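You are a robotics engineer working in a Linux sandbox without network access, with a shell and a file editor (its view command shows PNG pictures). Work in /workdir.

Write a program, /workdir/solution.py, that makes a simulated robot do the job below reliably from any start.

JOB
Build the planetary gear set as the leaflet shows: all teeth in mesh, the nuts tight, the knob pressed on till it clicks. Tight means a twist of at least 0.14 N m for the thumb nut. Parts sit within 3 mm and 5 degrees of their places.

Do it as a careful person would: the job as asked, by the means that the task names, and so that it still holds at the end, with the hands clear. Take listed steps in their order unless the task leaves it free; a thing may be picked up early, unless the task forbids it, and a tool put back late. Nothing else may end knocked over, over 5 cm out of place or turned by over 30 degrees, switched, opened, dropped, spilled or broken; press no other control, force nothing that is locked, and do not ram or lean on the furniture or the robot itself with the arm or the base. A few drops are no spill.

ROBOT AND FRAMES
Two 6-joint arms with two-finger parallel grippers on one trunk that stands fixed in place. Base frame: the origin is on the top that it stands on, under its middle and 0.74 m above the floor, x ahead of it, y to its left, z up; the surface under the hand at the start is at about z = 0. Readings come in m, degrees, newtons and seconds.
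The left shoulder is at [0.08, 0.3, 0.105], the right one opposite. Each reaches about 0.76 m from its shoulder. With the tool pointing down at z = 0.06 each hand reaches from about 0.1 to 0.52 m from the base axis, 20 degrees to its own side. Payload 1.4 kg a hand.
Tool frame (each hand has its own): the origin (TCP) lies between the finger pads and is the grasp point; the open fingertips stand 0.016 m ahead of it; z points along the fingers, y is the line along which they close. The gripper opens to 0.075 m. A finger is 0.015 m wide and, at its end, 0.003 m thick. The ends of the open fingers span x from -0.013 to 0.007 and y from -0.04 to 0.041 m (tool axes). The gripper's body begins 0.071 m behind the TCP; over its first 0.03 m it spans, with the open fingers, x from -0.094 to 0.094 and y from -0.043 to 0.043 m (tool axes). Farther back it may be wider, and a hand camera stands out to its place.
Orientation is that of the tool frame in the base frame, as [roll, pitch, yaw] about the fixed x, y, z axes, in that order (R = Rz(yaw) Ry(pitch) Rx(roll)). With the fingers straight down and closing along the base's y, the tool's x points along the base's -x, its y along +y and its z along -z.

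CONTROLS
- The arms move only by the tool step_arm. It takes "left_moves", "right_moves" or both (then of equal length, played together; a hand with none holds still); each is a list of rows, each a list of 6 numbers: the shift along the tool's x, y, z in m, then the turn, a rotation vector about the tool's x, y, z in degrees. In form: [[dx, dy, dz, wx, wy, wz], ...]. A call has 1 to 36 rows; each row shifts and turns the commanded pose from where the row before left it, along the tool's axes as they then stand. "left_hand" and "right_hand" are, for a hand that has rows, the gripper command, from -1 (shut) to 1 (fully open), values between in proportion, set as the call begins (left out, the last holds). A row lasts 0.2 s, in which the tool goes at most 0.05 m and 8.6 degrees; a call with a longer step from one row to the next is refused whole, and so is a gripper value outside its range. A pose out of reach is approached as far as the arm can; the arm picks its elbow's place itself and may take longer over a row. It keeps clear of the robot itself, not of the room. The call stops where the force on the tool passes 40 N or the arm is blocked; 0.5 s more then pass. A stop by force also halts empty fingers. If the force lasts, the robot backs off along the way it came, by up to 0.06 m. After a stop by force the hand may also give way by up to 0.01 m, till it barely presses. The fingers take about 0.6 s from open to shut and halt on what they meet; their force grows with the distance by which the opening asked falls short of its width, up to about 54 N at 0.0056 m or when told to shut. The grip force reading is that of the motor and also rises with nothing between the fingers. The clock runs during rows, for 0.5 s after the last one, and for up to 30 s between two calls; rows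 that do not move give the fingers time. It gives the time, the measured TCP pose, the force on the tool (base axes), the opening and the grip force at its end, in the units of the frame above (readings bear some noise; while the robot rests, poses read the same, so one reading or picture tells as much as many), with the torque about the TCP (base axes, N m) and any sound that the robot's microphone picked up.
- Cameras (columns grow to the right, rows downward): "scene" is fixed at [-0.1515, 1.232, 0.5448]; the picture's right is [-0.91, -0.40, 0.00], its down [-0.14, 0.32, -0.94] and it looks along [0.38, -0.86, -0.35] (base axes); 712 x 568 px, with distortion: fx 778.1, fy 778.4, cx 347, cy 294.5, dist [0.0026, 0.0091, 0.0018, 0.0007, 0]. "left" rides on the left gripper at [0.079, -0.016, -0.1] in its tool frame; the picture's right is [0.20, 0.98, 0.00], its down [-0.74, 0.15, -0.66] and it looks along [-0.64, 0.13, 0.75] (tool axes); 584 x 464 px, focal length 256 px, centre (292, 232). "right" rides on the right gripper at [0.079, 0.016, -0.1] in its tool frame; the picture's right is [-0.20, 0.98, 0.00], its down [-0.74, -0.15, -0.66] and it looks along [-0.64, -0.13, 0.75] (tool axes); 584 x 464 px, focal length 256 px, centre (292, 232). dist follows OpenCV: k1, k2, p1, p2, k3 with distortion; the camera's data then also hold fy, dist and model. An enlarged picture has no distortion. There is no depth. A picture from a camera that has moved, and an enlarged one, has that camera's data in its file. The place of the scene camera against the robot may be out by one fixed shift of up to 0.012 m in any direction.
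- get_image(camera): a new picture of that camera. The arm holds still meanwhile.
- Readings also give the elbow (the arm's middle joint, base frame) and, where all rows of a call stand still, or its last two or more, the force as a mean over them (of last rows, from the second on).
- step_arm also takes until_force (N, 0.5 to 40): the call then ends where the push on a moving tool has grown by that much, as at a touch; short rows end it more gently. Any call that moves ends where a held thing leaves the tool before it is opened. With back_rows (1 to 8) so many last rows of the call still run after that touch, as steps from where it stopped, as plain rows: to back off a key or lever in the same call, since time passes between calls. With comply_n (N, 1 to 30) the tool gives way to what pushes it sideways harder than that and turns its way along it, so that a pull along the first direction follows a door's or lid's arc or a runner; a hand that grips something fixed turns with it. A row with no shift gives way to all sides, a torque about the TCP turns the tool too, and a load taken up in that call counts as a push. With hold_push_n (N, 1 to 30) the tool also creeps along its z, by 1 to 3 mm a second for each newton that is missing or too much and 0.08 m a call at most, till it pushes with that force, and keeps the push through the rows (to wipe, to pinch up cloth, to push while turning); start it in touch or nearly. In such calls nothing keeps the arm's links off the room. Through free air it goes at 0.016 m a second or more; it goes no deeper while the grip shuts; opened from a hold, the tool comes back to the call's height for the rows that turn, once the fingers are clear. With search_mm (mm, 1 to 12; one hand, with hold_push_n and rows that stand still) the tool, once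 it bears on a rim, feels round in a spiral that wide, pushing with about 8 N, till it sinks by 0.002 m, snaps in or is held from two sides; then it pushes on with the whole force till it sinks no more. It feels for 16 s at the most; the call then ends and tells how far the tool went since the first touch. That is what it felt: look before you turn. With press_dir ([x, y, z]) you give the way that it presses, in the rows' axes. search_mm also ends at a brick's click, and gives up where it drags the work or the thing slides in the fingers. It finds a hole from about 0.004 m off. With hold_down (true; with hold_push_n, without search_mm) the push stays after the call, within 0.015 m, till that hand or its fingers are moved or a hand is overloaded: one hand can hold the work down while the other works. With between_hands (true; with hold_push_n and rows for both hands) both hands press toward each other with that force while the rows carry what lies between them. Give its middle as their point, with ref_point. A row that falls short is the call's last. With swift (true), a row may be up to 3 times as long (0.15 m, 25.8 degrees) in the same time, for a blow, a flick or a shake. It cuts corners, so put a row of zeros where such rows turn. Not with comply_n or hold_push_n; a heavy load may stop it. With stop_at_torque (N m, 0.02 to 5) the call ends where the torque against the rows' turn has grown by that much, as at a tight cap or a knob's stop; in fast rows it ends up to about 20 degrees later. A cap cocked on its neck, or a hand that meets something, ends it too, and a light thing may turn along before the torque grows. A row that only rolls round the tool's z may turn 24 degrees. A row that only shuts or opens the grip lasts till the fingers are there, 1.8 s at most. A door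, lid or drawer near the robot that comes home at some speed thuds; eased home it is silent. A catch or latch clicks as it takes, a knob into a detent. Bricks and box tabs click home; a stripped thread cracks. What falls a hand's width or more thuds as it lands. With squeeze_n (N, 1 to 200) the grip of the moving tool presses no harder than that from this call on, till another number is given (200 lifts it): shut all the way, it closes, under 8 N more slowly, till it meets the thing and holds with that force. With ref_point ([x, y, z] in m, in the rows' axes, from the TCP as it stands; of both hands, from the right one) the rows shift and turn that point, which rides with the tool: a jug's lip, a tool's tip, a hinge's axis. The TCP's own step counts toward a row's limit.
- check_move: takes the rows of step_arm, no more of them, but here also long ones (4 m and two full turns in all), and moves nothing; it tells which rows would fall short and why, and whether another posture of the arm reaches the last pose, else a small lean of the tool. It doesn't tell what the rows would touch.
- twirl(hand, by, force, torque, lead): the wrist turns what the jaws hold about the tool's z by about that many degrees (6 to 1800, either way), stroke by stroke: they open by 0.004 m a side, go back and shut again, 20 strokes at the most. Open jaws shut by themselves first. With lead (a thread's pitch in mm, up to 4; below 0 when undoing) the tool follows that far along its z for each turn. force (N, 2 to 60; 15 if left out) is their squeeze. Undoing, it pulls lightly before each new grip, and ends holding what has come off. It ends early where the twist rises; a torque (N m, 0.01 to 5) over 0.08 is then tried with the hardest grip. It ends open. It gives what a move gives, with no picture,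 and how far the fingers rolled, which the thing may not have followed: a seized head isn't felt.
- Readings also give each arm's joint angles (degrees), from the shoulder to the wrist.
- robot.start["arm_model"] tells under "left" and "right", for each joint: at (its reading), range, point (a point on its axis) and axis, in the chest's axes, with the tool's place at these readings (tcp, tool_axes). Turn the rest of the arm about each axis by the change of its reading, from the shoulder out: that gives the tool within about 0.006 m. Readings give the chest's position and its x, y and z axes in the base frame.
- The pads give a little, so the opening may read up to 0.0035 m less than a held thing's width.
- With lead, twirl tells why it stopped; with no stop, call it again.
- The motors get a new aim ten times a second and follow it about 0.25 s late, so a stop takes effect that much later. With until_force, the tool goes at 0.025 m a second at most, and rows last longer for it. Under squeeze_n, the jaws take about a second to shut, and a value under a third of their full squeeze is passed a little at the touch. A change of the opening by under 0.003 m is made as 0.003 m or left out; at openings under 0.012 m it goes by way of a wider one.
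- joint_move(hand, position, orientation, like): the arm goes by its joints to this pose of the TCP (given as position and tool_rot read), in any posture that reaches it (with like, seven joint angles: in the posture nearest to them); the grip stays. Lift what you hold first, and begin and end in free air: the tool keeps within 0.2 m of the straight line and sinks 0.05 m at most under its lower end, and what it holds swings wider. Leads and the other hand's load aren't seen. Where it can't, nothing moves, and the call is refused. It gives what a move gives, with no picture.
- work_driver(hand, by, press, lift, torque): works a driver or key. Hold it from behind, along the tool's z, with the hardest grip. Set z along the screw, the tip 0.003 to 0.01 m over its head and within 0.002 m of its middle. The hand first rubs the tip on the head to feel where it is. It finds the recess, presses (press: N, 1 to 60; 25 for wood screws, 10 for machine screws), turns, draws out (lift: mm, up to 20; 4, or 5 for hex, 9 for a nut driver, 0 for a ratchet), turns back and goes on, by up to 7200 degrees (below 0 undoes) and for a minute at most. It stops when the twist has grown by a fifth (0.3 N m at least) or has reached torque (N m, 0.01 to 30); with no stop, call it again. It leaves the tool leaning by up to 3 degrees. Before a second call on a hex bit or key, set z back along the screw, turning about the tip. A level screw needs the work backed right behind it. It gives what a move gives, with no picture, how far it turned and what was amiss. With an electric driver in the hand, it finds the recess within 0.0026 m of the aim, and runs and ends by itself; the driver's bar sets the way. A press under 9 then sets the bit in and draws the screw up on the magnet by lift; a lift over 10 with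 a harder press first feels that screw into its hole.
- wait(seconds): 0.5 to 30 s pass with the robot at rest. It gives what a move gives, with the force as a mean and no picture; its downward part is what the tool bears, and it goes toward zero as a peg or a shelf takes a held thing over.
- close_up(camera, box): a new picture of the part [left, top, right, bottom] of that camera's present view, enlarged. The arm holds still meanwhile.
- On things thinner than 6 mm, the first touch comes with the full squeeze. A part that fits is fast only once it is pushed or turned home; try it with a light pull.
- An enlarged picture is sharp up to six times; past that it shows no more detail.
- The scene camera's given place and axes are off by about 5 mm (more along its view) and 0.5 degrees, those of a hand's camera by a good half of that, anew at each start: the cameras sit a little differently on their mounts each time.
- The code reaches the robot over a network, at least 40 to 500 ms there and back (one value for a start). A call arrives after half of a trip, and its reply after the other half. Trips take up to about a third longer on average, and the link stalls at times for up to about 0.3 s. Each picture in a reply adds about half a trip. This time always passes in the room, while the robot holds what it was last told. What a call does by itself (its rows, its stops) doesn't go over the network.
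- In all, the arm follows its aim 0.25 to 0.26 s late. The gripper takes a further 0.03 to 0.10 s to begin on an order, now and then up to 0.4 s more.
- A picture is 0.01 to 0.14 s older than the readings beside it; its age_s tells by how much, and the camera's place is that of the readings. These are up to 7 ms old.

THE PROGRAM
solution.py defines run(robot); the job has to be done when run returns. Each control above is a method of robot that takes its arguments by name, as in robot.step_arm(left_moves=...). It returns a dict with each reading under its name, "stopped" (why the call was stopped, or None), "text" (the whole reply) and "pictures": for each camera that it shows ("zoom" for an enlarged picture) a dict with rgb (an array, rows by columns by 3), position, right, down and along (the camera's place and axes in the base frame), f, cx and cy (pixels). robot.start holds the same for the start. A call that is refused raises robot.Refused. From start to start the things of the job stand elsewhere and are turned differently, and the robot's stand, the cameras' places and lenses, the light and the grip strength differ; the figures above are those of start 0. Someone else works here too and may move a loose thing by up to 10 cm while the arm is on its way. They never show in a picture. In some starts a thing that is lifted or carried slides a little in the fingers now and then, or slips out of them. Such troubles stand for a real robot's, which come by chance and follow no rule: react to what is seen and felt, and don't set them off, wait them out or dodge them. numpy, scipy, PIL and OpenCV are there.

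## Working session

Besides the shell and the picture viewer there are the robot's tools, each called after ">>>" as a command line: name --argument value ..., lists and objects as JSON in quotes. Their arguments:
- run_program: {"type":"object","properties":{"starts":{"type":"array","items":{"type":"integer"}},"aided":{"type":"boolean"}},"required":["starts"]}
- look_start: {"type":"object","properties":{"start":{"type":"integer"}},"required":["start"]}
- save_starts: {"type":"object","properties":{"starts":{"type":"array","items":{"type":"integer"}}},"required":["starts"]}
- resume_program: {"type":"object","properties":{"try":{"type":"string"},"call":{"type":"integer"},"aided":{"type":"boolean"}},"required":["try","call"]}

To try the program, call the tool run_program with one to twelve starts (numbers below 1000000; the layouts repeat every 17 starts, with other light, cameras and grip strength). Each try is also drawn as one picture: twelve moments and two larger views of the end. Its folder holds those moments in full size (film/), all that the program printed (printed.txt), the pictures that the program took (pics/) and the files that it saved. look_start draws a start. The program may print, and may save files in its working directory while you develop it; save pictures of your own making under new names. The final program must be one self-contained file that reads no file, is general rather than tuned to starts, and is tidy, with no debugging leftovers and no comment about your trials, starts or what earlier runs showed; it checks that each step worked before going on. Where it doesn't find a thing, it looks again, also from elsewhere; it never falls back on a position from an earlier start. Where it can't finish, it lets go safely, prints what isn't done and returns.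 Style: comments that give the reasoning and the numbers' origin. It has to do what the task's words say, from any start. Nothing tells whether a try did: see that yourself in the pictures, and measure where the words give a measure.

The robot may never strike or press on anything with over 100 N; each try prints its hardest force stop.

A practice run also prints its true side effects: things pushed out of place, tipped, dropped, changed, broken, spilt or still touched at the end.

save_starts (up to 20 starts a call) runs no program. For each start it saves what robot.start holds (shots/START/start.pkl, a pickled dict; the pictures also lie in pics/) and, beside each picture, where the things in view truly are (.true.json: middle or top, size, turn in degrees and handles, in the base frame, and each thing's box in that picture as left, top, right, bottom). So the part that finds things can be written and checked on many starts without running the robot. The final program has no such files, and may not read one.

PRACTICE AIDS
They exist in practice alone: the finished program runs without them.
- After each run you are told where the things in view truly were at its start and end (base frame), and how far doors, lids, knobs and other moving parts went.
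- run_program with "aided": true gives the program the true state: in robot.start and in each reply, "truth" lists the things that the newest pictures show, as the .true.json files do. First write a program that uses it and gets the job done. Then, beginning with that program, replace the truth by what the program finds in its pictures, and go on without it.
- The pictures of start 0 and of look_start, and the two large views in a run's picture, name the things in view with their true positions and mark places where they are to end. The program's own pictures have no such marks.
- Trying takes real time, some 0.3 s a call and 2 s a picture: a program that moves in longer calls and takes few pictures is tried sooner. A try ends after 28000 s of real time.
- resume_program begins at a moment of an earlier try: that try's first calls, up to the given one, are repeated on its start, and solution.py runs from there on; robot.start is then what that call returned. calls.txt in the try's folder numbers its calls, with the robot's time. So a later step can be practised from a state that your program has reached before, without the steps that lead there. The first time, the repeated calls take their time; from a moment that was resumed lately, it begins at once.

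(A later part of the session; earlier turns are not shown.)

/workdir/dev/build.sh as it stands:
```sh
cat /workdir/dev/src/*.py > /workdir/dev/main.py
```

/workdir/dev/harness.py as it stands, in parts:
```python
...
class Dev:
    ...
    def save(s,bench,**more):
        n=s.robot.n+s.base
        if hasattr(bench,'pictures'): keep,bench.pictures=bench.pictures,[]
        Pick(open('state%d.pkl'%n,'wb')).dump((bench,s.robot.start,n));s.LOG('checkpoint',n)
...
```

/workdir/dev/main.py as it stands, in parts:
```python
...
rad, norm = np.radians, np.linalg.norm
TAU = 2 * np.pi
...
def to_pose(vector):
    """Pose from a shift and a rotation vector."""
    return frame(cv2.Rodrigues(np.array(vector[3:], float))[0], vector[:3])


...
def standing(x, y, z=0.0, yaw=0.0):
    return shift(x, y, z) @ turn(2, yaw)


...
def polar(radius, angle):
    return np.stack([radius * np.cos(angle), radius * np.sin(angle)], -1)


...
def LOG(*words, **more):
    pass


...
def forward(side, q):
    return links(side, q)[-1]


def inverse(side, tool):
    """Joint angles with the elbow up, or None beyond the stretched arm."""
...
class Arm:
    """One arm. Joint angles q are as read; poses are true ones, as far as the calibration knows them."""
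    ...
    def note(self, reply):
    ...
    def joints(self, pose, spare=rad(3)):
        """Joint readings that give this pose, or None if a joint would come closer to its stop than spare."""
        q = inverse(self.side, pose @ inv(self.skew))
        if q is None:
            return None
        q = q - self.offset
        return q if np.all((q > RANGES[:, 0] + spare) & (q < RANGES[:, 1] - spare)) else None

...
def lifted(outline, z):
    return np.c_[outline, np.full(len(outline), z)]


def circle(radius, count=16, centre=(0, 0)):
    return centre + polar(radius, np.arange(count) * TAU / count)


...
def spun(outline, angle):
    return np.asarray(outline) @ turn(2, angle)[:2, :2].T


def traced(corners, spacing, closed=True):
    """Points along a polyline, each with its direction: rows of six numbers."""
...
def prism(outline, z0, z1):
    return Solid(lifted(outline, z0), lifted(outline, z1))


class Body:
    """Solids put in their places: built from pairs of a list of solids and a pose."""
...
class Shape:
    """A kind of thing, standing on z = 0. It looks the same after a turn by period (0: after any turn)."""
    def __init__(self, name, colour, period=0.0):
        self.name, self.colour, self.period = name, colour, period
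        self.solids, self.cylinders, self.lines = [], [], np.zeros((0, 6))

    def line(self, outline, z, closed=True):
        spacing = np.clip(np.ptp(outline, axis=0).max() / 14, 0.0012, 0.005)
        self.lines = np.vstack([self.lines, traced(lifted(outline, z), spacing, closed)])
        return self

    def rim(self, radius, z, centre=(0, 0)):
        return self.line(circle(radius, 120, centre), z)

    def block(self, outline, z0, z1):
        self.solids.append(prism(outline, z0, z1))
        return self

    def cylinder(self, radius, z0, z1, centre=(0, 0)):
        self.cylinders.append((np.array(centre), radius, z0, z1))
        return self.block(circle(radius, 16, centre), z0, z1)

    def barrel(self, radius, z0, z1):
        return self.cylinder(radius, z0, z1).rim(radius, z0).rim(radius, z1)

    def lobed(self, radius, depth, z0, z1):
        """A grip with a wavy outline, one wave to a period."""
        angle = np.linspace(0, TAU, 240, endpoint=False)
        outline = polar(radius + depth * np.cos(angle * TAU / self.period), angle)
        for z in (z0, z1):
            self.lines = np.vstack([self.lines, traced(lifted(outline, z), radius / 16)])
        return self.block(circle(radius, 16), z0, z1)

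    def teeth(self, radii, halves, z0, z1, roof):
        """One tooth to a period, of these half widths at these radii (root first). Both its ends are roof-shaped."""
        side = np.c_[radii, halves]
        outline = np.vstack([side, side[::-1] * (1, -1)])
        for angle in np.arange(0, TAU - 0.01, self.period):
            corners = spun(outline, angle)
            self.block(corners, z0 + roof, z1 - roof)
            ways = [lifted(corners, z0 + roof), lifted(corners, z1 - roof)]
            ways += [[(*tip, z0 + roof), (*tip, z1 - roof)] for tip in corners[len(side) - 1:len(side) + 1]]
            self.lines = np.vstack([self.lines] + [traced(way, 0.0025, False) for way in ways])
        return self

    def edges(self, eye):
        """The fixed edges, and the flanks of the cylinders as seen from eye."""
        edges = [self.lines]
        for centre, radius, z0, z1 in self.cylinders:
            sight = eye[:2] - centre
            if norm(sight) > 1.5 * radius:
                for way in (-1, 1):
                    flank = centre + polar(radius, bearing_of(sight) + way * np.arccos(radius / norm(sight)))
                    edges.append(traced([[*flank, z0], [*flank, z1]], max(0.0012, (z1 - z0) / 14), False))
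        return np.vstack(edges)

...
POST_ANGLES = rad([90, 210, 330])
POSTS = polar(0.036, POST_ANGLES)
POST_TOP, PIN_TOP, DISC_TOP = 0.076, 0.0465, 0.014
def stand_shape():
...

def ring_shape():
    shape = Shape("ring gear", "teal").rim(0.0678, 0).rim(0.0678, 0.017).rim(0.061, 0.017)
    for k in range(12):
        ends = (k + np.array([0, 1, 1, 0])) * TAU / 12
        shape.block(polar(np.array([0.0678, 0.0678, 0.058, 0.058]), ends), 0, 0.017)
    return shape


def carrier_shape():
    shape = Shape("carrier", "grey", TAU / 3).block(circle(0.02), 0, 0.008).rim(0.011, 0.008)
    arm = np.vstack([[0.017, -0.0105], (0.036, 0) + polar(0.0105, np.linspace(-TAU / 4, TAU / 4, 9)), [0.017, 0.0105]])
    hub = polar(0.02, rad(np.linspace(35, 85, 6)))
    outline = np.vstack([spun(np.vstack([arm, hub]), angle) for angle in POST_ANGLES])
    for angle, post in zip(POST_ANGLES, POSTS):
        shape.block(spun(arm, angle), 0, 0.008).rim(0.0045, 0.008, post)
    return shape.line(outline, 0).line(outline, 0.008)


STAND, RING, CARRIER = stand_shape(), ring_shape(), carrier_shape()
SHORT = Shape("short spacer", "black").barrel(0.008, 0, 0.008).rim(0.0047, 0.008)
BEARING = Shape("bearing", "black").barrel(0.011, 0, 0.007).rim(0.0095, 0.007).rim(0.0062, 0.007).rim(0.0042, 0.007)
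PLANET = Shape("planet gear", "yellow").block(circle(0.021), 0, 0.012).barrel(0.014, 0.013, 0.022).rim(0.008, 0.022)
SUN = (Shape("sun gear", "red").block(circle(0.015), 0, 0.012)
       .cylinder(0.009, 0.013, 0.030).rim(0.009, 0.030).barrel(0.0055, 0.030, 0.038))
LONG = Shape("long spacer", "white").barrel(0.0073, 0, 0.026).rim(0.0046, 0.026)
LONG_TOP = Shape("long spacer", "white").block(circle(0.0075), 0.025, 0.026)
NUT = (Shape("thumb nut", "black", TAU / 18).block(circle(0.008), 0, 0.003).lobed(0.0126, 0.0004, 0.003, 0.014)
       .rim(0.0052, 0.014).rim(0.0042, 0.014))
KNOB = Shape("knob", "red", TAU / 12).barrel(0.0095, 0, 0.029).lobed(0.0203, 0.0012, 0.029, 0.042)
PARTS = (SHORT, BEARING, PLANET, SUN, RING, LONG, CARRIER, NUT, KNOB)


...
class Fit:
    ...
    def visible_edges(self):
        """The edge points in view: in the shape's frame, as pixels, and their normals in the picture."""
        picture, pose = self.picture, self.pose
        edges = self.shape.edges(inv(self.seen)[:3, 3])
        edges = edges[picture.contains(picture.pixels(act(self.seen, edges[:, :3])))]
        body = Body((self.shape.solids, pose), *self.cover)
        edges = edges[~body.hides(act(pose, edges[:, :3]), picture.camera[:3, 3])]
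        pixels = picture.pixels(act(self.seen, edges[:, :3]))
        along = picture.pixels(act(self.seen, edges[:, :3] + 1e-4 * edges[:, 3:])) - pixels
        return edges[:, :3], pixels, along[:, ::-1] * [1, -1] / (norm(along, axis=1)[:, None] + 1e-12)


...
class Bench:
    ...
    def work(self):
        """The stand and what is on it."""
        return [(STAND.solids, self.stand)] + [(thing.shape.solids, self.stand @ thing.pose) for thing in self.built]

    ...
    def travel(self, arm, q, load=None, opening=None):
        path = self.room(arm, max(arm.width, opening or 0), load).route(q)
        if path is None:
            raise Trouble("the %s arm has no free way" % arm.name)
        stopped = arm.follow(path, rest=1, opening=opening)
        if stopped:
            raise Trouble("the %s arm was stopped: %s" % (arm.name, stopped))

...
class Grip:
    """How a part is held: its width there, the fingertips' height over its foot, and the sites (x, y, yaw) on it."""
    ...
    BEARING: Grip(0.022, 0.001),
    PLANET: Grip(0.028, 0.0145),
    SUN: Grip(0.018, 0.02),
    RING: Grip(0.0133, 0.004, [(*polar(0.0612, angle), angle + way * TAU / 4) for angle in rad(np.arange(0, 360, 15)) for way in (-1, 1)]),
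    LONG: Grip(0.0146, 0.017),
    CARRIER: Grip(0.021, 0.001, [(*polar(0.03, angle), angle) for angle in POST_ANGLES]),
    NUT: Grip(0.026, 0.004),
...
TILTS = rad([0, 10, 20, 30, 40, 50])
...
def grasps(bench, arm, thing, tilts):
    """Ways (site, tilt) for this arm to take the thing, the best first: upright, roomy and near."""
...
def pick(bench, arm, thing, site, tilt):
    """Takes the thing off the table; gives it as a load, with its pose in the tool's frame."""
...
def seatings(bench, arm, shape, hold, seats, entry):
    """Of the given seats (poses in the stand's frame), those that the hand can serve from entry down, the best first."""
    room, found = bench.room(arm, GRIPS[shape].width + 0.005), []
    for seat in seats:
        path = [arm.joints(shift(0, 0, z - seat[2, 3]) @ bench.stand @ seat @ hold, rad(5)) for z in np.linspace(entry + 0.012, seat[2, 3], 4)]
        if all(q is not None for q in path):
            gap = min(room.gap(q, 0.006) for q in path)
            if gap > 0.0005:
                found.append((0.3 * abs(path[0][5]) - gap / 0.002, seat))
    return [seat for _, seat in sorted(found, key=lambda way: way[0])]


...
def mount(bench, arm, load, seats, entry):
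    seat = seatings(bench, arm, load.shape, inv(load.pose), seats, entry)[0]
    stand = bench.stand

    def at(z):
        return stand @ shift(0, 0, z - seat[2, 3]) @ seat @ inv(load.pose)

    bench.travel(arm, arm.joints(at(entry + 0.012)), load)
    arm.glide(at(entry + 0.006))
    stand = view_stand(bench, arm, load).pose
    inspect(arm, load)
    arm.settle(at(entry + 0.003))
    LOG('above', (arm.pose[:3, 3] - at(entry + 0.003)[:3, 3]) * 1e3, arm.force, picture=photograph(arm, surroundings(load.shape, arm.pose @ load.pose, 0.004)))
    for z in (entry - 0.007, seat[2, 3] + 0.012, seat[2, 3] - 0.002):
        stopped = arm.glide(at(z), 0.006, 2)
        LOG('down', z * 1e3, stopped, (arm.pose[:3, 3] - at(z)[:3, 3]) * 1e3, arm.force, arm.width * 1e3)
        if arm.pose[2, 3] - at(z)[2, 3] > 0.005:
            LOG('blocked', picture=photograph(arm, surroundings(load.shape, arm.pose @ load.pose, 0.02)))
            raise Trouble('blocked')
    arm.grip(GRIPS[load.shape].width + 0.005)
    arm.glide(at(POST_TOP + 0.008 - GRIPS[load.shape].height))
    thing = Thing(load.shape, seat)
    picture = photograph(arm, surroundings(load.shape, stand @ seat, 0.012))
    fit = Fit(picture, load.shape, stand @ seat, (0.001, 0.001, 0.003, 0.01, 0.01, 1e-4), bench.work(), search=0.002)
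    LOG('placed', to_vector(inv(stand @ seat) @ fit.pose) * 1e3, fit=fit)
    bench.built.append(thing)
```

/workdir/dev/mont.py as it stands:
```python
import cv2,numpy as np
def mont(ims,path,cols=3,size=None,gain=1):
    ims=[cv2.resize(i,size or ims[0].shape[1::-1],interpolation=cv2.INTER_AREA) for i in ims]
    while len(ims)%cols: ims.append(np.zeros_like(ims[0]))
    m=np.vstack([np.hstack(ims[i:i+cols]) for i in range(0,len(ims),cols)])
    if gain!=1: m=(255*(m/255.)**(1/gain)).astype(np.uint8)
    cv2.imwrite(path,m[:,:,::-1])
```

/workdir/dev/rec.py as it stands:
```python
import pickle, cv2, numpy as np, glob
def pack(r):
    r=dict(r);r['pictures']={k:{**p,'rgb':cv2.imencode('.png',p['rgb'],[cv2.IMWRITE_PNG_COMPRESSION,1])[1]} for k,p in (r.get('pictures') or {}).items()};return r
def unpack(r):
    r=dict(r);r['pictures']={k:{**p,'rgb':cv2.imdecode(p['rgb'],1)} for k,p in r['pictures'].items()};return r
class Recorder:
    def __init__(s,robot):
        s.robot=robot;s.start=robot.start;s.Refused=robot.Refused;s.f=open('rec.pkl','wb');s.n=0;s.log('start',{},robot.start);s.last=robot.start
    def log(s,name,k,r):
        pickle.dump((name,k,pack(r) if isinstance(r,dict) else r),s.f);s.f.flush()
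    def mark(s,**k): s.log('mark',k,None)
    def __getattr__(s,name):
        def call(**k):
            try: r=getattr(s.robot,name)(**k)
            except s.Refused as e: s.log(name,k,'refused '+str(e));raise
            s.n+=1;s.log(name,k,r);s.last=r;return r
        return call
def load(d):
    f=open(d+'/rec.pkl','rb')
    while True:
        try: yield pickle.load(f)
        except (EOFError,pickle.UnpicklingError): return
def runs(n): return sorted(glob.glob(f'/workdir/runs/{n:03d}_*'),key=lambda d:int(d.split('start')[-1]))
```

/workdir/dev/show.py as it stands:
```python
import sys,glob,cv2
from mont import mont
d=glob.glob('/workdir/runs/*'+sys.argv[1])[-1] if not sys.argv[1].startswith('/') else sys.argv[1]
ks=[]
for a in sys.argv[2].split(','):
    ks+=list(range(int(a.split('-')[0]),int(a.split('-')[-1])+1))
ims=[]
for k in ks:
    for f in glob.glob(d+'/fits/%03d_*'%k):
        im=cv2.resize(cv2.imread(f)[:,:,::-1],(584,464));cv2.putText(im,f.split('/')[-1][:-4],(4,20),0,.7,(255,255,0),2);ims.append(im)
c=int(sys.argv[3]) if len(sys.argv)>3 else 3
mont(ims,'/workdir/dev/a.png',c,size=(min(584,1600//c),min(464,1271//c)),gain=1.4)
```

View /workdir/dev/a.png

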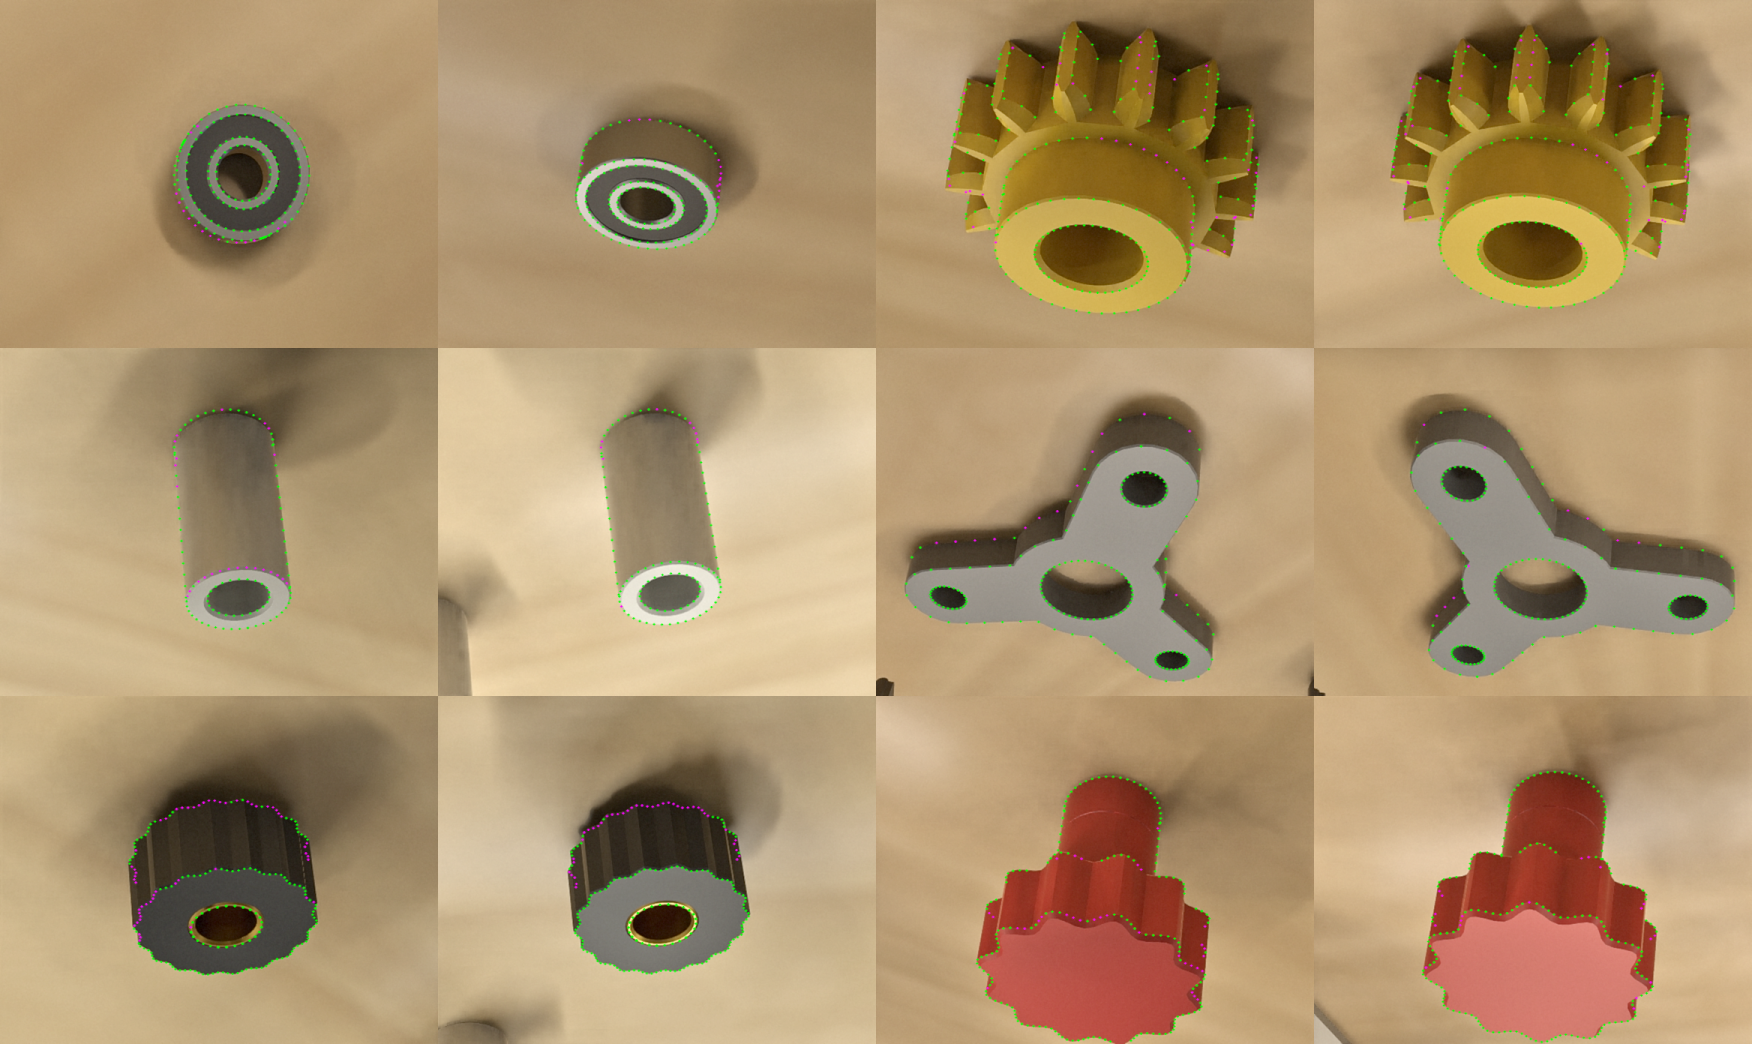

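```bash
cd /workdir/dev; python3 - <<'E'
p='src/30_shapes.py';s=open(p).read()
s=s.replace('''        self.solids, self.cylinders, self.lines = [], [], np.zeros((0, 6))
''','''        self.solids, self.cylinders, self.lines = [], [], np.zeros((0, 6))
        self.screens = []  # what hides its own edges: finer than the solids where it has teeth
''')
s=s.replace('''        self.solids.append(prism(outline, z0, z1))
        return self
''','''        self.solids.append(prism(outline, z0, z1))
        self.screens.append(self.solids[-1])
        return self
''')
a=s.index("    def teeth(");b=s.index("    def edges(")
s=s[:a]+'''    def teeth(self, radii, halves):
        """One tooth to a period, of these half widths at these radii (root first), 12 mm high with roof-shaped ends."""
        side, low, high = np.c_[radii, halves], 0.0016, 0.0104
        outline = np.vstack([side, side[::-1] * (1, -1)])
        outward = radii[-1] > radii[0]
        for angle in np.arange(0, TAU - 0.01, self.period):
            corners = spun(outline, angle)
            ways = [lifted(corners, high)]
            if outward:
                self.screens.append(prism(corners, low, high))
                ways += [lifted(corners, low)] + [[(*tip, low), (*tip, high)] for tip in corners[len(side) - 1:len(side) + 1]]
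            self.lines = np.vstack([self.lines] + [traced(way, 0.0025, False) for way in ways])
        if outward:
            self.screens.append(prism(circle(radii[0]), 0, 0.012))
            self.solids.append(prism(circle(radii[-1] - 0.001), 0, 0.012))
        return self

'''+s[b:]
a=s.index("def ring_shape");b=s.index("PARTS = ")
s=s[:a]+'''def ring_shape():
    shape = Shape("ring gear", "teal", TAU / 38).rim(0.06775, 0).rim(0.06775, 0.017).rim(0.0602, 0.017)
    for k in range(16):
        ends = (k + np.array([0, 1, 1, 0])) * TAU / 16
        shape.block(polar(np.array([0.06775, 0.06775, 0.0605, 0.0605]), ends), 0, 0.017)
    return shape.teeth((0.0602, 0.0547), (0.0042, 0.00115))


def carrier_shape():
    shape = Shape("carrier", "grey", TAU / 3).block(circle(0.019), 0, 0.008).rim(0.01125, 0.008)
    arm = np.vstack([[0.0155, -0.011], (0.036, 0) + polar(0.011, np.linspace(-TAU / 4, TAU / 4, 13)), [0.0155, 0.011]])
    hub = polar(0.019, rad(np.linspace(42, 78, 6)))
    outline = np.vstack([spun(np.vstack([arm, hub]), angle) for angle in POST_ANGLES])
    for angle, post in zip(POST_ANGLES, POSTS):
        shape.block(spun(arm, angle), 0, 0.008).rim(0.0046, 0.008, post)
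    return shape.line(outline, 0).line(outline, 0.008)


STAND, RING, CARRIER = stand_shape(), ring_shape(), carrier_shape()
SHORT = Shape("short spacer", "black").barrel(0.00797, 0.0001, 0.0079).rim(0.00485, 0.008)
BEARING = Shape("bearing", "black").barrel(0.011, 0, 0.007).rim(0.00946, 0.007).rim(0.00582, 0.007).rim(0.00457, 0.007)
PLANET = (Shape("planet gear", "yellow", TAU / 14).teeth((0.0169, 0.0206, 0.0234), (0.0025, 0.00235, 0.00095))
          .cylinder(0.01443, 0.012, 0.0215).rim(0.01443, 0.012).rim(0.0143, 0.022).rim(0.0085, 0.022).rim(0.0077, 0.021))
SUN = (Shape("sun gear", "red", TAU / 10).teeth((0.0112, 0.0145, 0.0174), (0.0022, 0.0023, 0.0009))
       .cylinder(0.009, 0.012, 0.0297).rim(0.009, 0.0297).cylinder(0.0055, 0.0297, 0.0368).rim(0.0055, 0.0368).rim(0.00435, 0.038))
LONG = Shape("long spacer", "white").barrel(0.00726, 0, 0.026).rim(0.005, 0.026).rim(0.0042, 0.0252)
LONG_TOP = Shape("long spacer", "white").block(circle(0.0075), 0.025, 0.026)
NUT = (Shape("thumb nut", "black", TAU / 18).block(circle(0.008), 0, 0.0028).lobed(0.01257, 0.00038, 0.0028, 0.01365)
       .rim(0.0055, 0.014).rim(0.0046, 0.014))
KNOB = Shape("knob", "red", TAU / 12).cylinder(0.01, 0, 0.0289).rim(0.01, 0).lobed(0.0207, 0.0014, 0.0289, 0.0414)
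'''+s[b:]
open(p,'w').write(s)
p='src/40_vision.py';s=open(p).read()
s=s.replace("Body((self.shape.solids, pose), *self.cover)","Body((self.shape.screens, pose), *self.cover)")
open(p,'w').write(s)
p='src/70_handle.py';s=open(p).read()
s=s.replace("PLANET: Grip(0.028, 0.0145)","PLANET: Grip(0.029, 0.014)").replace("CARRIER: Grip(0.021,","CARRIER: Grip(0.022,").replace("Grip(0.0133, 0.004","Grip(0.013, 0.004")
s=s.replace("(0.001, 0.001, 0.003, 0.01, 0.01, 1e-4), bench.work(), search=0.002)","(0.001, 0.001, 0.003, 0.01, 0.01, 0.2), bench.work(), search=0.002)")
s=s.replace("    for z in (entry - 0.007, seat[2, 3] + 0.012, seat[2, 3] - 0.002):","    for z in (entry - 0.007, max(seat[2, 3] + 0.012, min(entry - 0.008, seat[2, 3] + 0.016)), seat[2, 3] - 0.002):")
s=s.replace("np.linspace(entry + 0.012, seat[2, 3], 4)","np.linspace(POST_TOP + 0.012, seat[2, 3], 4)").replace("bench.travel(arm, arm.joints(at(entry + 0.012)), load)","bench.travel(arm, arm.joints(at(POST_TOP + 0.012)), load)")
open(p,'w').write(s)
E
sh build.sh; cat > ../solution.py <<'E'
import sys; sys.path.insert(0,'/workdir/dev')
from harness import *
from main import *
def run(robot):
    D=Dev(robot);b=D.load('/workdir/runs/015_start0/state297.pkl');a=b.arms[0]
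    for shape,z,places,entry in((PLANET,.022,POSTS,POST_TOP),(SUN,.022,[(0,0)],PIN_TOP)):
        for post in places:
            t=min([t for t in b.loose if t.shape is shape],key=lambda t:norm(t.place-a.base))
            site,tilt=grasps(b,a,t,TILTS)[0];D.LOG('====',shape.name,t.place*1e3,np.degrees([site[2],tilt]))
            load=pick(b,a,t,site,tilt)
            mount(b,a,load,[standing(*post,z,y) for y in rad(np.arange(0,360,15))],entry)
            a.note(D.robot.wait(seconds=.5));D.save(b)
E
sed -n '295,299p' ../runs/015_start0/calls.txt
```

```text
295 389.0 s step_arm
296 389.2 s close_up
297 390.6 s wait
298 393.7 s step_arm
299 393.9 s close_up
```

>>> resume_program --try "runs/015_start0" --call 297

```text
start 0: the program crashed; ended at 416 s after 21 calls; force stops 0; side effects: wg planet1 is still touched; picture: runs/017_start0/film.png
truly, at the start (base frame, m): gear stand middle [0.32, 0.087, 0.038], turned -87.0 degrees; short spacer middle [0.435, 0.359, 0.004], turned -168.0 degrees; sealed bearing middle [0.42, 0.491, 0.004], turned 102.0 degrees; planet gear middle [0.343, 0.309, 0.011], turned -128.0 degrees; sun gear middle [0.254, 0.222, 0.019], turned 26.0 degrees; short spacer middle [0.33, 0.201, 0.004], turned 150.0 degrees; sealed bearing middle [0.203, 0.444, 0.004], turned -86.0 degrees; ring gear middle [0.366, -0.306, 0.009], turned 55.0 degrees; planet gear middle [0.181, 0.219, 0.011], turned -20.0 degrees; short spacer middle [0.401, -0.061, 0.004], turned -57.0 degrees; sealed bearing middle [0.45, 0.271, 0.004], turned 144.0 degrees; planet gear middle [0.455, 0.097, 0.011], turned 20.0 degrees; long spacer middle [0.182, -0.164, 0.013], turned 70.0 degrees; thumb nut middle [0.449, -0.068, 0.007],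 turned -129.0 degrees; thumb nut middle [0.468, 0.176, 0.007], turned 72.0 degrees; hand knob middle [0.511, 0.431, 0.021], turned -164.0 degrees
truly, at the end (base frame, m): gear stand middle [0.32, 0.087, 0.038], turned -87.0 degrees; short spacer middle [0.3, 0.117, 0.018], turned -180.0 degrees; sealed bearing middle [0.303, 0.057, 0.076], turned 22.0 degrees; planet gear middle [0.343, 0.309, 0.011], turned -128.0 degrees; sun gear middle [0.254, 0.222, 0.019], turned 26.0 degrees; short spacer middle [0.356, 0.09, 0.018], turned 63.0 degrees; sealed bearing middle [0.356, 0.09, 0.026], turned -174.0 degrees; ring gear middle [0.366, -0.306, 0.009], turned 55.0 degrees; planet gear middle [0.357, 0.088, 0.055], turned -97.0 degrees; long spacer middle [0.274, -0.174, 0.013], turned 106.0 degrees; short spacer middle [0.304, 0.055, 0.018], turned -72.0 degrees; sealed bearing middle [0.3, 0.117, 0.026], turned 178.0 degrees; planet gear middle [0.455, 0.097, 0.011], turned 20.0 degrees; thumb nut middle [0.449, -0.068, 0.007], turned -129.0 degrees; thumb nut middle [0.468, 0.176, 0.007], turned 72.0 degrees; hand knob middle [0.511, 0.431, 0.021], turned -164.0 degrees
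Traceback (most recent call last):
  File "solution.py", line 11, in run
    mount(b,a,load,[standing(*post,z,y) for y in rad(np.arange(0,360,15))],entry)
    ~~~~~^^^^^^^^^^^^^^^^^^^^^^^^^^^^^^^^^^^^^^^^^^^^^^^^^^^^^^^^^^^^^^^^^^^^^^^^
  File "/workdir/dev/main.py", line 1202, in mount
    raise Trouble('blocked')
main.Trouble: blocked
```

```bash
cd /workdir/dev; cat ../runs/017_start0/log.txt | cut -c1-150; python3 show.py 017_start0 2-7 3
```

```text
297 ==== planet gear [186.2 221.7] [15.  0.]
299 sight planet gear [-1.  -1.8  0.3] z 0.262 q0.85 n323 #1
301 sight planet gear [-0.3 -0.7 -0.2] z 0.0837 q0.82 n299 #2
303 at grasp [ 0.6 -0.5 -0.3] [0.9 1.1 1.6]
304 closed 26.6 54 [-0.  -1.1 -0.4] [-0.2  0.6  0.6]
305 lift None 26.6
306 held planet gear [ 0.6  0.3 -0.1] [0.1 0.6 0.2] q0.82 n243 #3
309 stand [-1.  -1.2  0.6 -2.2 -1.4 -2.8] q0.84 n389 #4
310 held planet gear [0.  0.  0.1] [-0.1  0.2 -0. ] q0.85 n239 #5
315 above [-0.   0.  -0.5] [-0.2  0.8 -1.8] #6
316 down 69 None [-0.1  0.1 -0.4] [ 2.2 -1.7  0.8] 26.6
317 down 38 None [ 1.2 -1.5  5.6] [ 0.2 -0.3  1. ] 26.6
318 blocked #7
```

View /workdir/dev/a.png

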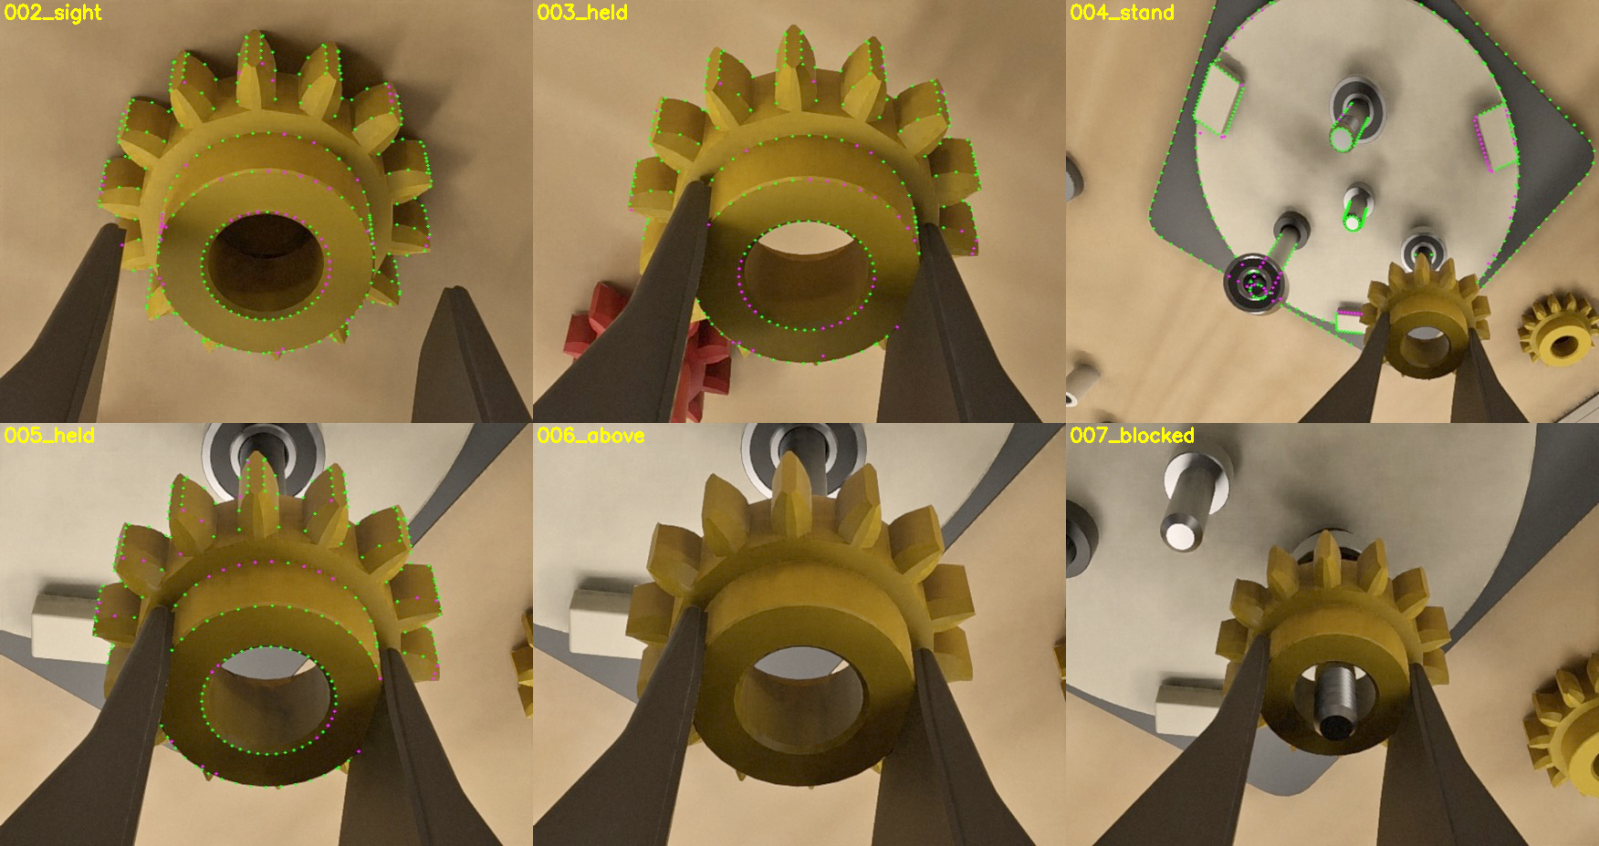

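```bash
cd /workdir/dev; cat > t.py <<'E'
from sv import *
for d in runs(17)+runs(15):
    i=0
    for n,k,r in load(d):
        if n=='start':
            class R: start=unpack(next(load(runs(14)[0]))[2])
            A=Arm(R,'left');A.note(r);C=forward(1,A.q)
        if n=='step_arm' and i<60:
            i+=1;T=np.eye(4)
            for row in k['left_moves']: T=T@to_pose(np.r_[row[:3],rad(row[3:])])
            C=C@T;P0=forward(1,A.q);q0=A.q;A.note(r);P=forward(1,A.q)
            print(len(k['left_moves']),'cmd',((P0@T)[:3,3]-P0[:3,3]).round(4)*1e3,'got',(P[:3,3]-P0[:3,3]).round(4)*1e3,'acc',(P[:3,3]-C[:3,3]).round(4)*1e3,'dq',np.degrees(A.q-inverse(1,C)).round(2),A.force)
            if i==15 and '017' in d: print(r['text'])
    print()
E
python3 t.py | cut -c1-175 | head -75
```

```text
11 cmd [-124.5  163.3  -16.2] got [-123.3  162.4  -14.9] acc [ 1.2 -0.9  1.3] dq [ 0.11  0.02 -0.36  0.02 -0.1  -0.2 ] [0.7 0.2 0.7]
4 cmd [ -2.3  -0.8 -38.5] got [ -2.6   0.  -38.5] acc [ 1.1 -0.2  1.4] dq [-0.25 -0.13 -0.26  0.1  -0.21 -0.37] [ 0.7 -0.2  1.4]
2 cmd [ -0.1  -1.5 -12.7] got [ -0.3  -0.6 -11.7] acc [0.9 0.6 2.4] dq [-0.66 -0.42 -0.3   0.43 -0.33 -0.4 ] [0.3 0.9 0.6]
2 cmd [ 0.2 -0.9 -1. ] got [ 0.8 -1.4 -1.3] acc [1.5 0.1 2.1] dq [-0.68 -0.34 -0.29  0.21 -0.47 -0.53] [0.9 1.1 1.6]
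3 cmd [0. 0. 0.] got [-0.6 -0.5 -0.1] acc [ 0.9 -0.4  2. ] dq [-0.31 -0.16 -0.37  0.35 -0.3  -0.07] [-0.22  0.63  0.55]
5 cmd [ 0.2 -0.1 50. ] got [-1.8  0.5 48.3] acc [-1.1  0.5  0.3] dq [-0.27 -0.49  0.25  0.06 -0.29 -0.33] [ 0.  -0.4  0.2]
11 cmd [ 180.9 -128.2   37.6] got [ 184.8 -127.4   39.7] acc [2.6 1.4 3.4] dq [-0.4  -0.21 -0.56  0.18 -0.01 -0.19] [ 3.9 -2.8  1.5]
2 cmd [-3.9 -0.8 -8.1] got [-5.5  0.5 -9.7] acc [1.1 2.6 1.8] dq [-0.35 -0.24 -0.05  0.23  0.1  -0.29] [-3.   2.9 -2.7]
2 cmd [ 0.5 -0.2 -0.8] got [ 0.4 -0.9 -0.5] acc [0.9 1.9 2.2] dq [-0.28 -0.07 -0.39  0.46  0.1  -0.09] [0.1 0.6 0.4]
2 cmd [ 0.1  0.7 -0.3] got [-0.2  0.  -0.4] acc [0.6 1.3 2.1] dq [-0.18  0.06 -0.55  0.57  0.11  0.13] [ 1.1 -0.5  0.3]
2 cmd [0.3 0.7 0.1] got [ 0.4  0.4 -0.7] acc [0.7 1.  1.4] dq [-0.14  0.07 -0.4   0.41  0.08 -0.19] [ 0.4 -0.5 -0.4]
2 cmd [-0.1  0.3  0.8] got [-0.1  0.3  0.3] acc [0.7 1.1 0.9] dq [-0.19  0.09 -0.33  0.35 -0.04 -0.22] [-0.2  0.8 -1.8]
4 cmd [-0.  -0.  -9.5] got [-0.1  0.1 -9.9] acc [0.6 1.2 0.6] dq [-0.28 -0.02 -0.11  0.17 -0.21 -0.19] [ 2.25 -1.69  0.78]
8 cmd [ -0.1  -0.1 -30.6] got [  1.2  -1.6 -25.1] acc [ 1.7 -0.3  6.1] dq [-0.24 -0.27 -1.08  0.85 -0.29 -0.12] [ 0.2  -0.29  1.  ]

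16 cmd [ 269.9 -272.  -166.3] got [ 269.3 -269.7 -164.4] acc [-0.6  2.3  1.9] dq [-0.41 -0.54  0.14  0.17  0.03 -0.34] [1.3 0.7 0.9]
4 cmd [ -0.3  -2.6 -42.3] got [ -0.1  -2.5 -41.5] acc [-0.3  2.4  2.8] dq [-0.46 -0.99  0.47 -0.13 -0.02 -0.33] [-0.2  0.6  0.4]
2 cmd [ -0.3  -0.4 -12.4] got [ -0.4  -0.3 -12. ] acc [-0.3  2.5  3.1] dq [-0.49 -0.87  0.26  0.17 -0.04 -0.31] [-0.2  0.9  3.6]
3 cmd [0. 0. 0.] got [ 0.4 -0.  -0. ] acc [0.1 2.5 3.1] dq [-0.52 -0.87  0.26  0.08 -0.07 -0.34] [0.35 0.37 2.49]
5 cmd [ 0.2  0.  50. ] got [ 0.9  0.  46. ] acc [ 0.3  2.6 -0.8] dq [-0.51 -0.05  0.25 -0.23  0.01 -0.35] [-0.3 -0.4 -0.5]
14 cmd [  26.7 -109.6   43.6] got [  25.4 -108.2   46.6] acc [-0.6  4.1  2.3] dq [-0.27 -0.98  0.94 -0.2   0.37 -0.33] [-4.3  4.3 -1.2]
2 cmd [ 1.3 -1.4 -9. ] got [ 2.  -1.1 -8.2] acc [0.2 4.5 3.1] dq [-0.35 -0.77  0.44  0.16  0.41 -0.53] [-2.6  2.  -1.1]
2 cmd [-1.1  1.2 -3.5] got [-0.7 -0.1 -5.6] acc [0.6 3.1 1. ] dq [-0.24 -0.27  0.19  0.12  0.37 -0.43] [ 0.8 -0.8 -0.3]
2 cmd [-0.4  1.3  2.1] got [-0.6  0.6  0.8] acc [ 0.4  2.4 -0.4] dq [-0.16  0.01  0.1   0.14  0.32 -0.35] [ 1.  -0.8  0. ]
2 cmd [0.2 0.7 1.3] got [0.1 1.3 1.8] acc [0.3 2.9 0.1] dq [-0.26 -0.29  0.43 -0.09  0.22 -0.46] [ 4.1 -3.4  1.6]
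2 cmd [ 0.1 -0.6 -0.5] got [-0.8 -1.   0.5] acc [-0.6  2.5  1. ] dq [-0.08 -0.5   0.51 -0.05  0.31 -0.48] [-4.8  3.4 -2.3]
2 cmd [ 0.9  0.4 -1. ] got [ 1.5  0.1 -0.1] acc [0.1 2.1 1.9] dq [-0.11 -0.64  0.48 -0.17  0.32 -0.22] [-0.3 -1.1  0.6]
4 cmd [ -0.7   0.3 -10.9] got [-0.4  0.2 -9.7] acc [0.4 2.  3. ] dq [-0.15 -0.55  0.09  0.14  0.3  -0.15] [ 1.86 -1.17  1.12]
11 cmd [ -0.6   0.  -44.1] got [  0.1  -0.1 -43.3] acc [1.4 1.9 3.9] dq [-0.27 -0.67  0.05  0.1   0.19 -0.18] [ 0.01 -0.38  1.23]
6 cmd [ -0.7   0.1 -14.8] got [ -0.2  -0.1 -14.8] acc [2.1 1.7 3.9] dq [-0.35 -0.86  0.28 -0.25  0.1  -0.15] [ 1.79 -0.93  2.25]
3 cmd [0. 0. 0.] got [0.1 0.6 0. ] acc [2.2 2.3 3.9] dq [-0.38 -0.9   0.35 -0.27  0.2  -0.19] [-0.18  0.18  0.88]
6 cmd [-0.2 -0.2 70.4] got [-2.   1.4 65. ] acc [-0.6  4.3 -1.5] dq [-0.4  -0.67  1.41 -0.64  0.21 -0.21] [0.1 1.  0.1]
11 cmd [ 81.3 265.1 -28.1] got [ 82.4 265.1 -24.3] acc [-0.3  4.7  3.3] dq [-0.56 -0.18 -0.52  0.42  0.12 -0.69] [-1.9  0.4 -1.1]
4 cmd [ -1.5  -0.3 -43.1] got [ -1.6  -0.8 -42.5] acc [-0.1  4.2  3.9] dq [-0.55 -0.57 -0.07  0.12  0.03 -0.58] [-1.2 -0.4  0.4]
2 cmd [  0.5   0.7 -12.8] got [  1.    0.6 -11.9] acc [0.5 4.1 4.8] dq [-0.59 -0.57 -0.27  0.27 -0.11 -0.53] [0.  0.3 3. ]
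2 cmd [-0.5  0.1 -0.9] got [-0.  -0.5  0.1] acc [0.9 3.5 5.7] dq [-0.49 -0.54 -0.55  0.53 -0.08 -0.33] [0.4 0.4 2. ]
2 cmd [-0.5  0.6 -1. ] got [0.  0.4 0. ] acc [1.4 3.3 6.7] dq [-0.47 -0.51 -0.83  0.76 -0.13 -0.32] [0.9 1.4 3. ]
2 cmd [-0.5  0.2 -1. ] got [-0.2  0.5 -0.1] acc [1.7 3.6 7.6] dq [-0.5  -0.59 -0.91  0.82 -0.15 -0.36] [1.9 0.2 3.3]
2 cmd [-0.3 -0.3 -0.9] got [ 0.1 -0.3 -0.1] acc [2.1 3.5 8.3] dq [-0.5  -0.66 -1.    0.87 -0.18 -0.37] [1.9 1.  3.8]
2 cmd [-0.4  0.  -0.8] got [0.  0.  0.1] acc [2.5 3.5 9.2] dq [-0.49 -0.74 -1.1   0.93 -0.2  -0.37] [ 2.4 -0.6  2.8]
3 cmd [0. 0. 0.] got [-0.2  0.7 -0.2] acc [2.3 4.2 9. ] dq [-0.47 -0.75 -1.05  0.89  0.12 -0.35] [2.43 0.54 4.15]
5 cmd [ 0.1 -0.2 50. ] got [-2.8 -2.1 39.3] acc [-1.3  2.1 -1.7] dq [-0.29 -0.07  0.51 -0.32  0.1  -0.18] [ 1.2  0.9 -1.4]
9 cmd [-132.7 -239.6   51. ] got [-129.7 -239.2   52.9] acc [2.2 2.2 0.2] dq [-0.59 -0.09  0.05 -0.22 -0.14 -0.57] [ 0.8 -0.4  0. ]
2 cmd [-3.  -0.4 -7.9] got [-3.3  0.  -7.7] acc [1.9 2.6 0.4] dq [-0.58 -0.11  0.04 -0.11 -0.07 -0.74] [3.  0.  0.7]
2 cmd [-0.7 -0.3 -3. ] got [-1.5  0.5 -3.6] acc [ 1.1  3.4 -0.2] dq [-0.62 -0.19  0.29 -0.11 -0.02 -0.58] [-2.9  1.4 -2. ]
2 cmd [ 0.8 -0.8  0.6] got [-0.3 -1.1  0.9] acc [0.  3.1 0.1] dq [-0.42 -0.27  0.31  0.06  0.1  -0.37] [-1.4  1.2 -0.9]
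2 cmd [ 1.1  0.3 -0.3] got [0.6 0.2 0.3] acc [-0.5  2.9  0.8] dq [-0.34 -0.34  0.25  0.22  0.15 -0.18] [-0.9  0.8 -0.9]
2 cmd [ 0.5  0.1 -0.6] got [ 1.4 -0.4 -0.2] acc [0.4 2.4 1.2] dq [-0.39 -0.37  0.15  0.09  0.08 -0.11] [ 0.6 -0.1  0.5]
2 cmd [-0.9  0.5 -0.4] got [-1.4  1.1 -1.5] acc [-0.   3.   0.2] dq [-0.42 -0.37  0.42 -0.06  0.07 -0.33] [-3.1  2.2 -1.5]
4 cmd [ 0.4 -0.6 -8.9] got [ 1.4 -0.5 -5.6] acc [1.  3.1 3.5] dq [-0.46 -0.49 -0.24  0.47  0.15 -0.56] [ 1.19 -0.23  1.96]
10 cmd [ -1.3  -0.1 -46.3] got [ -1.    0.2 -47.6] acc [1.5 3.4 2.2] dq [-0.42 -0.91  0.49 -0.29  0.43 -0.4 ] [0.17 0.18 0.44]
5 cmd [ -0.3  -0.3 -12.7] got [ -0.2  -0.1 -12.1] acc [1.8 3.6 2.8] dq [-0.36 -0.73  0.12  0.16  0.69 -0.24] [0.56 0.16 0.79]
3 cmd [0. 0. 0.] got [-0.5 -0.1 -0.3] acc [1.3 3.5 2.5] dq [-0.3  -0.79  0.27  0.06  0.69 -0.18] [ 0.64 -0.19  0.51]
6 cmd [ 0.8 -0.1 70.2] got [-0.1  1.1 66.9] acc [-0.5  4.2 -0.7] dq [-0.33 -0.24  0.45  0.14  0.52 -0.33] [ 0.1  0.6 -0.3]
11 cmd [  85.3 -168.1  -34.8] got [  86.5 -171.1  -28.8] acc [0.6 1.6 3.4] dq [-0.18 -0.58  0.24  0.03 -0.01  0.04] [-1.2  1.9 -0.9]
5 cmd [ 13.   -2.8 -41.9] got [ 10.7  -2.  -42.8] acc [-1.6  2.2  2.6] dq [-0.03 -0.6   0.43  0.37  0.05  0.05] [ 2.  -3.2  0.3]
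2 cmd [ 7.2 -1.1 -9.2] got [ 8.4  0.1 -9.4] acc [-0.4  3.5  2.3] dq [-0.21 -0.86  0.98 -0.14  0.06 -0.12] [-4.7  3.6 -1. ]
2 cmd [-1.2 -1.2  0.2] got [-0.7 -1.2  0.2] acc [0.1 3.4 2.3] dq [-0.23 -1.11  1.48 -0.69  0.1  -0.24] [-1.1  0.7  0.1]
3 cmd [0. 0. 0.] got [ 0.1 -0.1  0.1] acc [0.2 3.3 2.4] dq [-0.23 -1.08  1.39 -0.64  0.1  -0.24] [ 0.66 -0.76  0.45]
5 cmd [-15.1   8.5  46.9] got [-13.8   8.5  44.1] acc [ 1.2  3.4 -0.5] dq [-0.4  -0.57  1.09 -0.61 -0.16 -0.47] [ 4.5 -5.3  1.1]
5 cmd [-86.3 105.6  43. ] got [-87.9 103.4  44.9] acc [-0.3  1.5  1.2] dq [ 0.08 -0.21 -0.06  0.35  0.45 -0.01] [ 0.7 -0.7  0. ]
2 cmd [ 1.6  2.2 -7.9] got [ 1.4  2.  -6.7] acc [-0.5  1.3  2.4] dq [ 0.11 -0.32 -0.2   0.54  0.49  0.2 ] [ 0.5 -0.1 -0.6]
2 cmd [ 0.6  0.9 -3.9] got [ 1.   1.2 -4.5] acc [-0.1  1.7  1.8] dq [-0.12 -0.23 -0.17  0.5   0.13 -0.13] [ 0.2 -0.5  0.8]
2 cmd [-0.4 -0.3  0.6] got [-0.2 -0.1 -0.1] acc [0.1 1.9 1.1] dq [-0.29 -0.14 -0.12  0.44 -0.22 -0.41] [-0.2 -0.9  0.8]
2 cmd [-0.2 -0.2  0.7] got [0.1 0.  0.1] acc [0.4 2.1 0.5] dq [-0.27 -0.05 -0.1   0.4  -0.   -0.22] [0.4 0.1 0. ]
4 cmd [-0.3 -0.2 -9.4] got [ 0.5 -1.2 -8.3] acc [1.2 1.2 1.6] dq [-0.26 -0.3   0.02 -0.    0.06  0.05] [ 1.42 -1.77  1.04]
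10 cmd [ -1.    0.8 -44.1] got [ -0.1  -0.1 -42.1] acc [2.3 0.1 3.5] dq [-0.34 -0.43 -0.23  0.06 -0.16 -0.14] [ 0.13 -0.46  1.35]
6 cmd [ -1.    0.9 -16. ] got [ -0.4  -0.1 -14.9] acc [ 3.  -1.   4.6] dq [-0.26 -0.96  0.28 -0.75 -0.11 -0.18] [ 0.2  -0.2   1.78]
3 cmd [0. 0. 0.] got [-0.2  0.5 -0.2] acc [ 2.8 -0.5  4.4] dq [-0.35 -0.8   0.09 -0.41 -0.25 -0.27] [-0.81  0.74  1.03]
6 cmd [-0.1  0.7 69.6] got [-2.4  3.3 64.5] acc [-0.4  3.2 -0.8] dq [-0.46 -0.48  0.71 -0.17 -0.37 -0.48] [ 1.   0.4 -0.1]
17 cmd [-95.5 381.6 -27.7] got [-95.6 380.5 -24.7] acc [0.1 2.3 1.8] dq [-0.28 -0.06 -0.44  0.16  0.07 -0.41] [0.7 1.3 0.3]
5 cmd [ -0.1  -0.7 -43.5] got [ -0.9  -1.4 -43.2] acc [-0.5  1.9  2.2] dq [-0.38 -0.53 -0.12  0.13  0.01 -0.42] [-0.5  0.4  0.4]
2 cmd [  1.1   0.6 -10.6] got [ 1.2  1.  -9.4] acc [-0.4  2.4  3.4] dq [-0.41 -0.37 -0.56  0.63  0.05 -0.46] [-0.7  0.5  5.5]
2 cmd [-0.1 -0.4 -1.2] got [-0.1  0.1 -0. ] acc [-0.4  2.9  4.6] dq [-0.49 -0.3  -0.91  1.05  0.08 -0.46] [-0.5  1.   3.7]
2 cmd [ 0.  -0.5 -1.2] got [ 0.1 -0.1 -0.1] acc [-0.3  3.4  5.8] dq [-0.46 -0.24 -1.25  1.44  0.21 -0.44] [-0.5  0.7  4.3]
```

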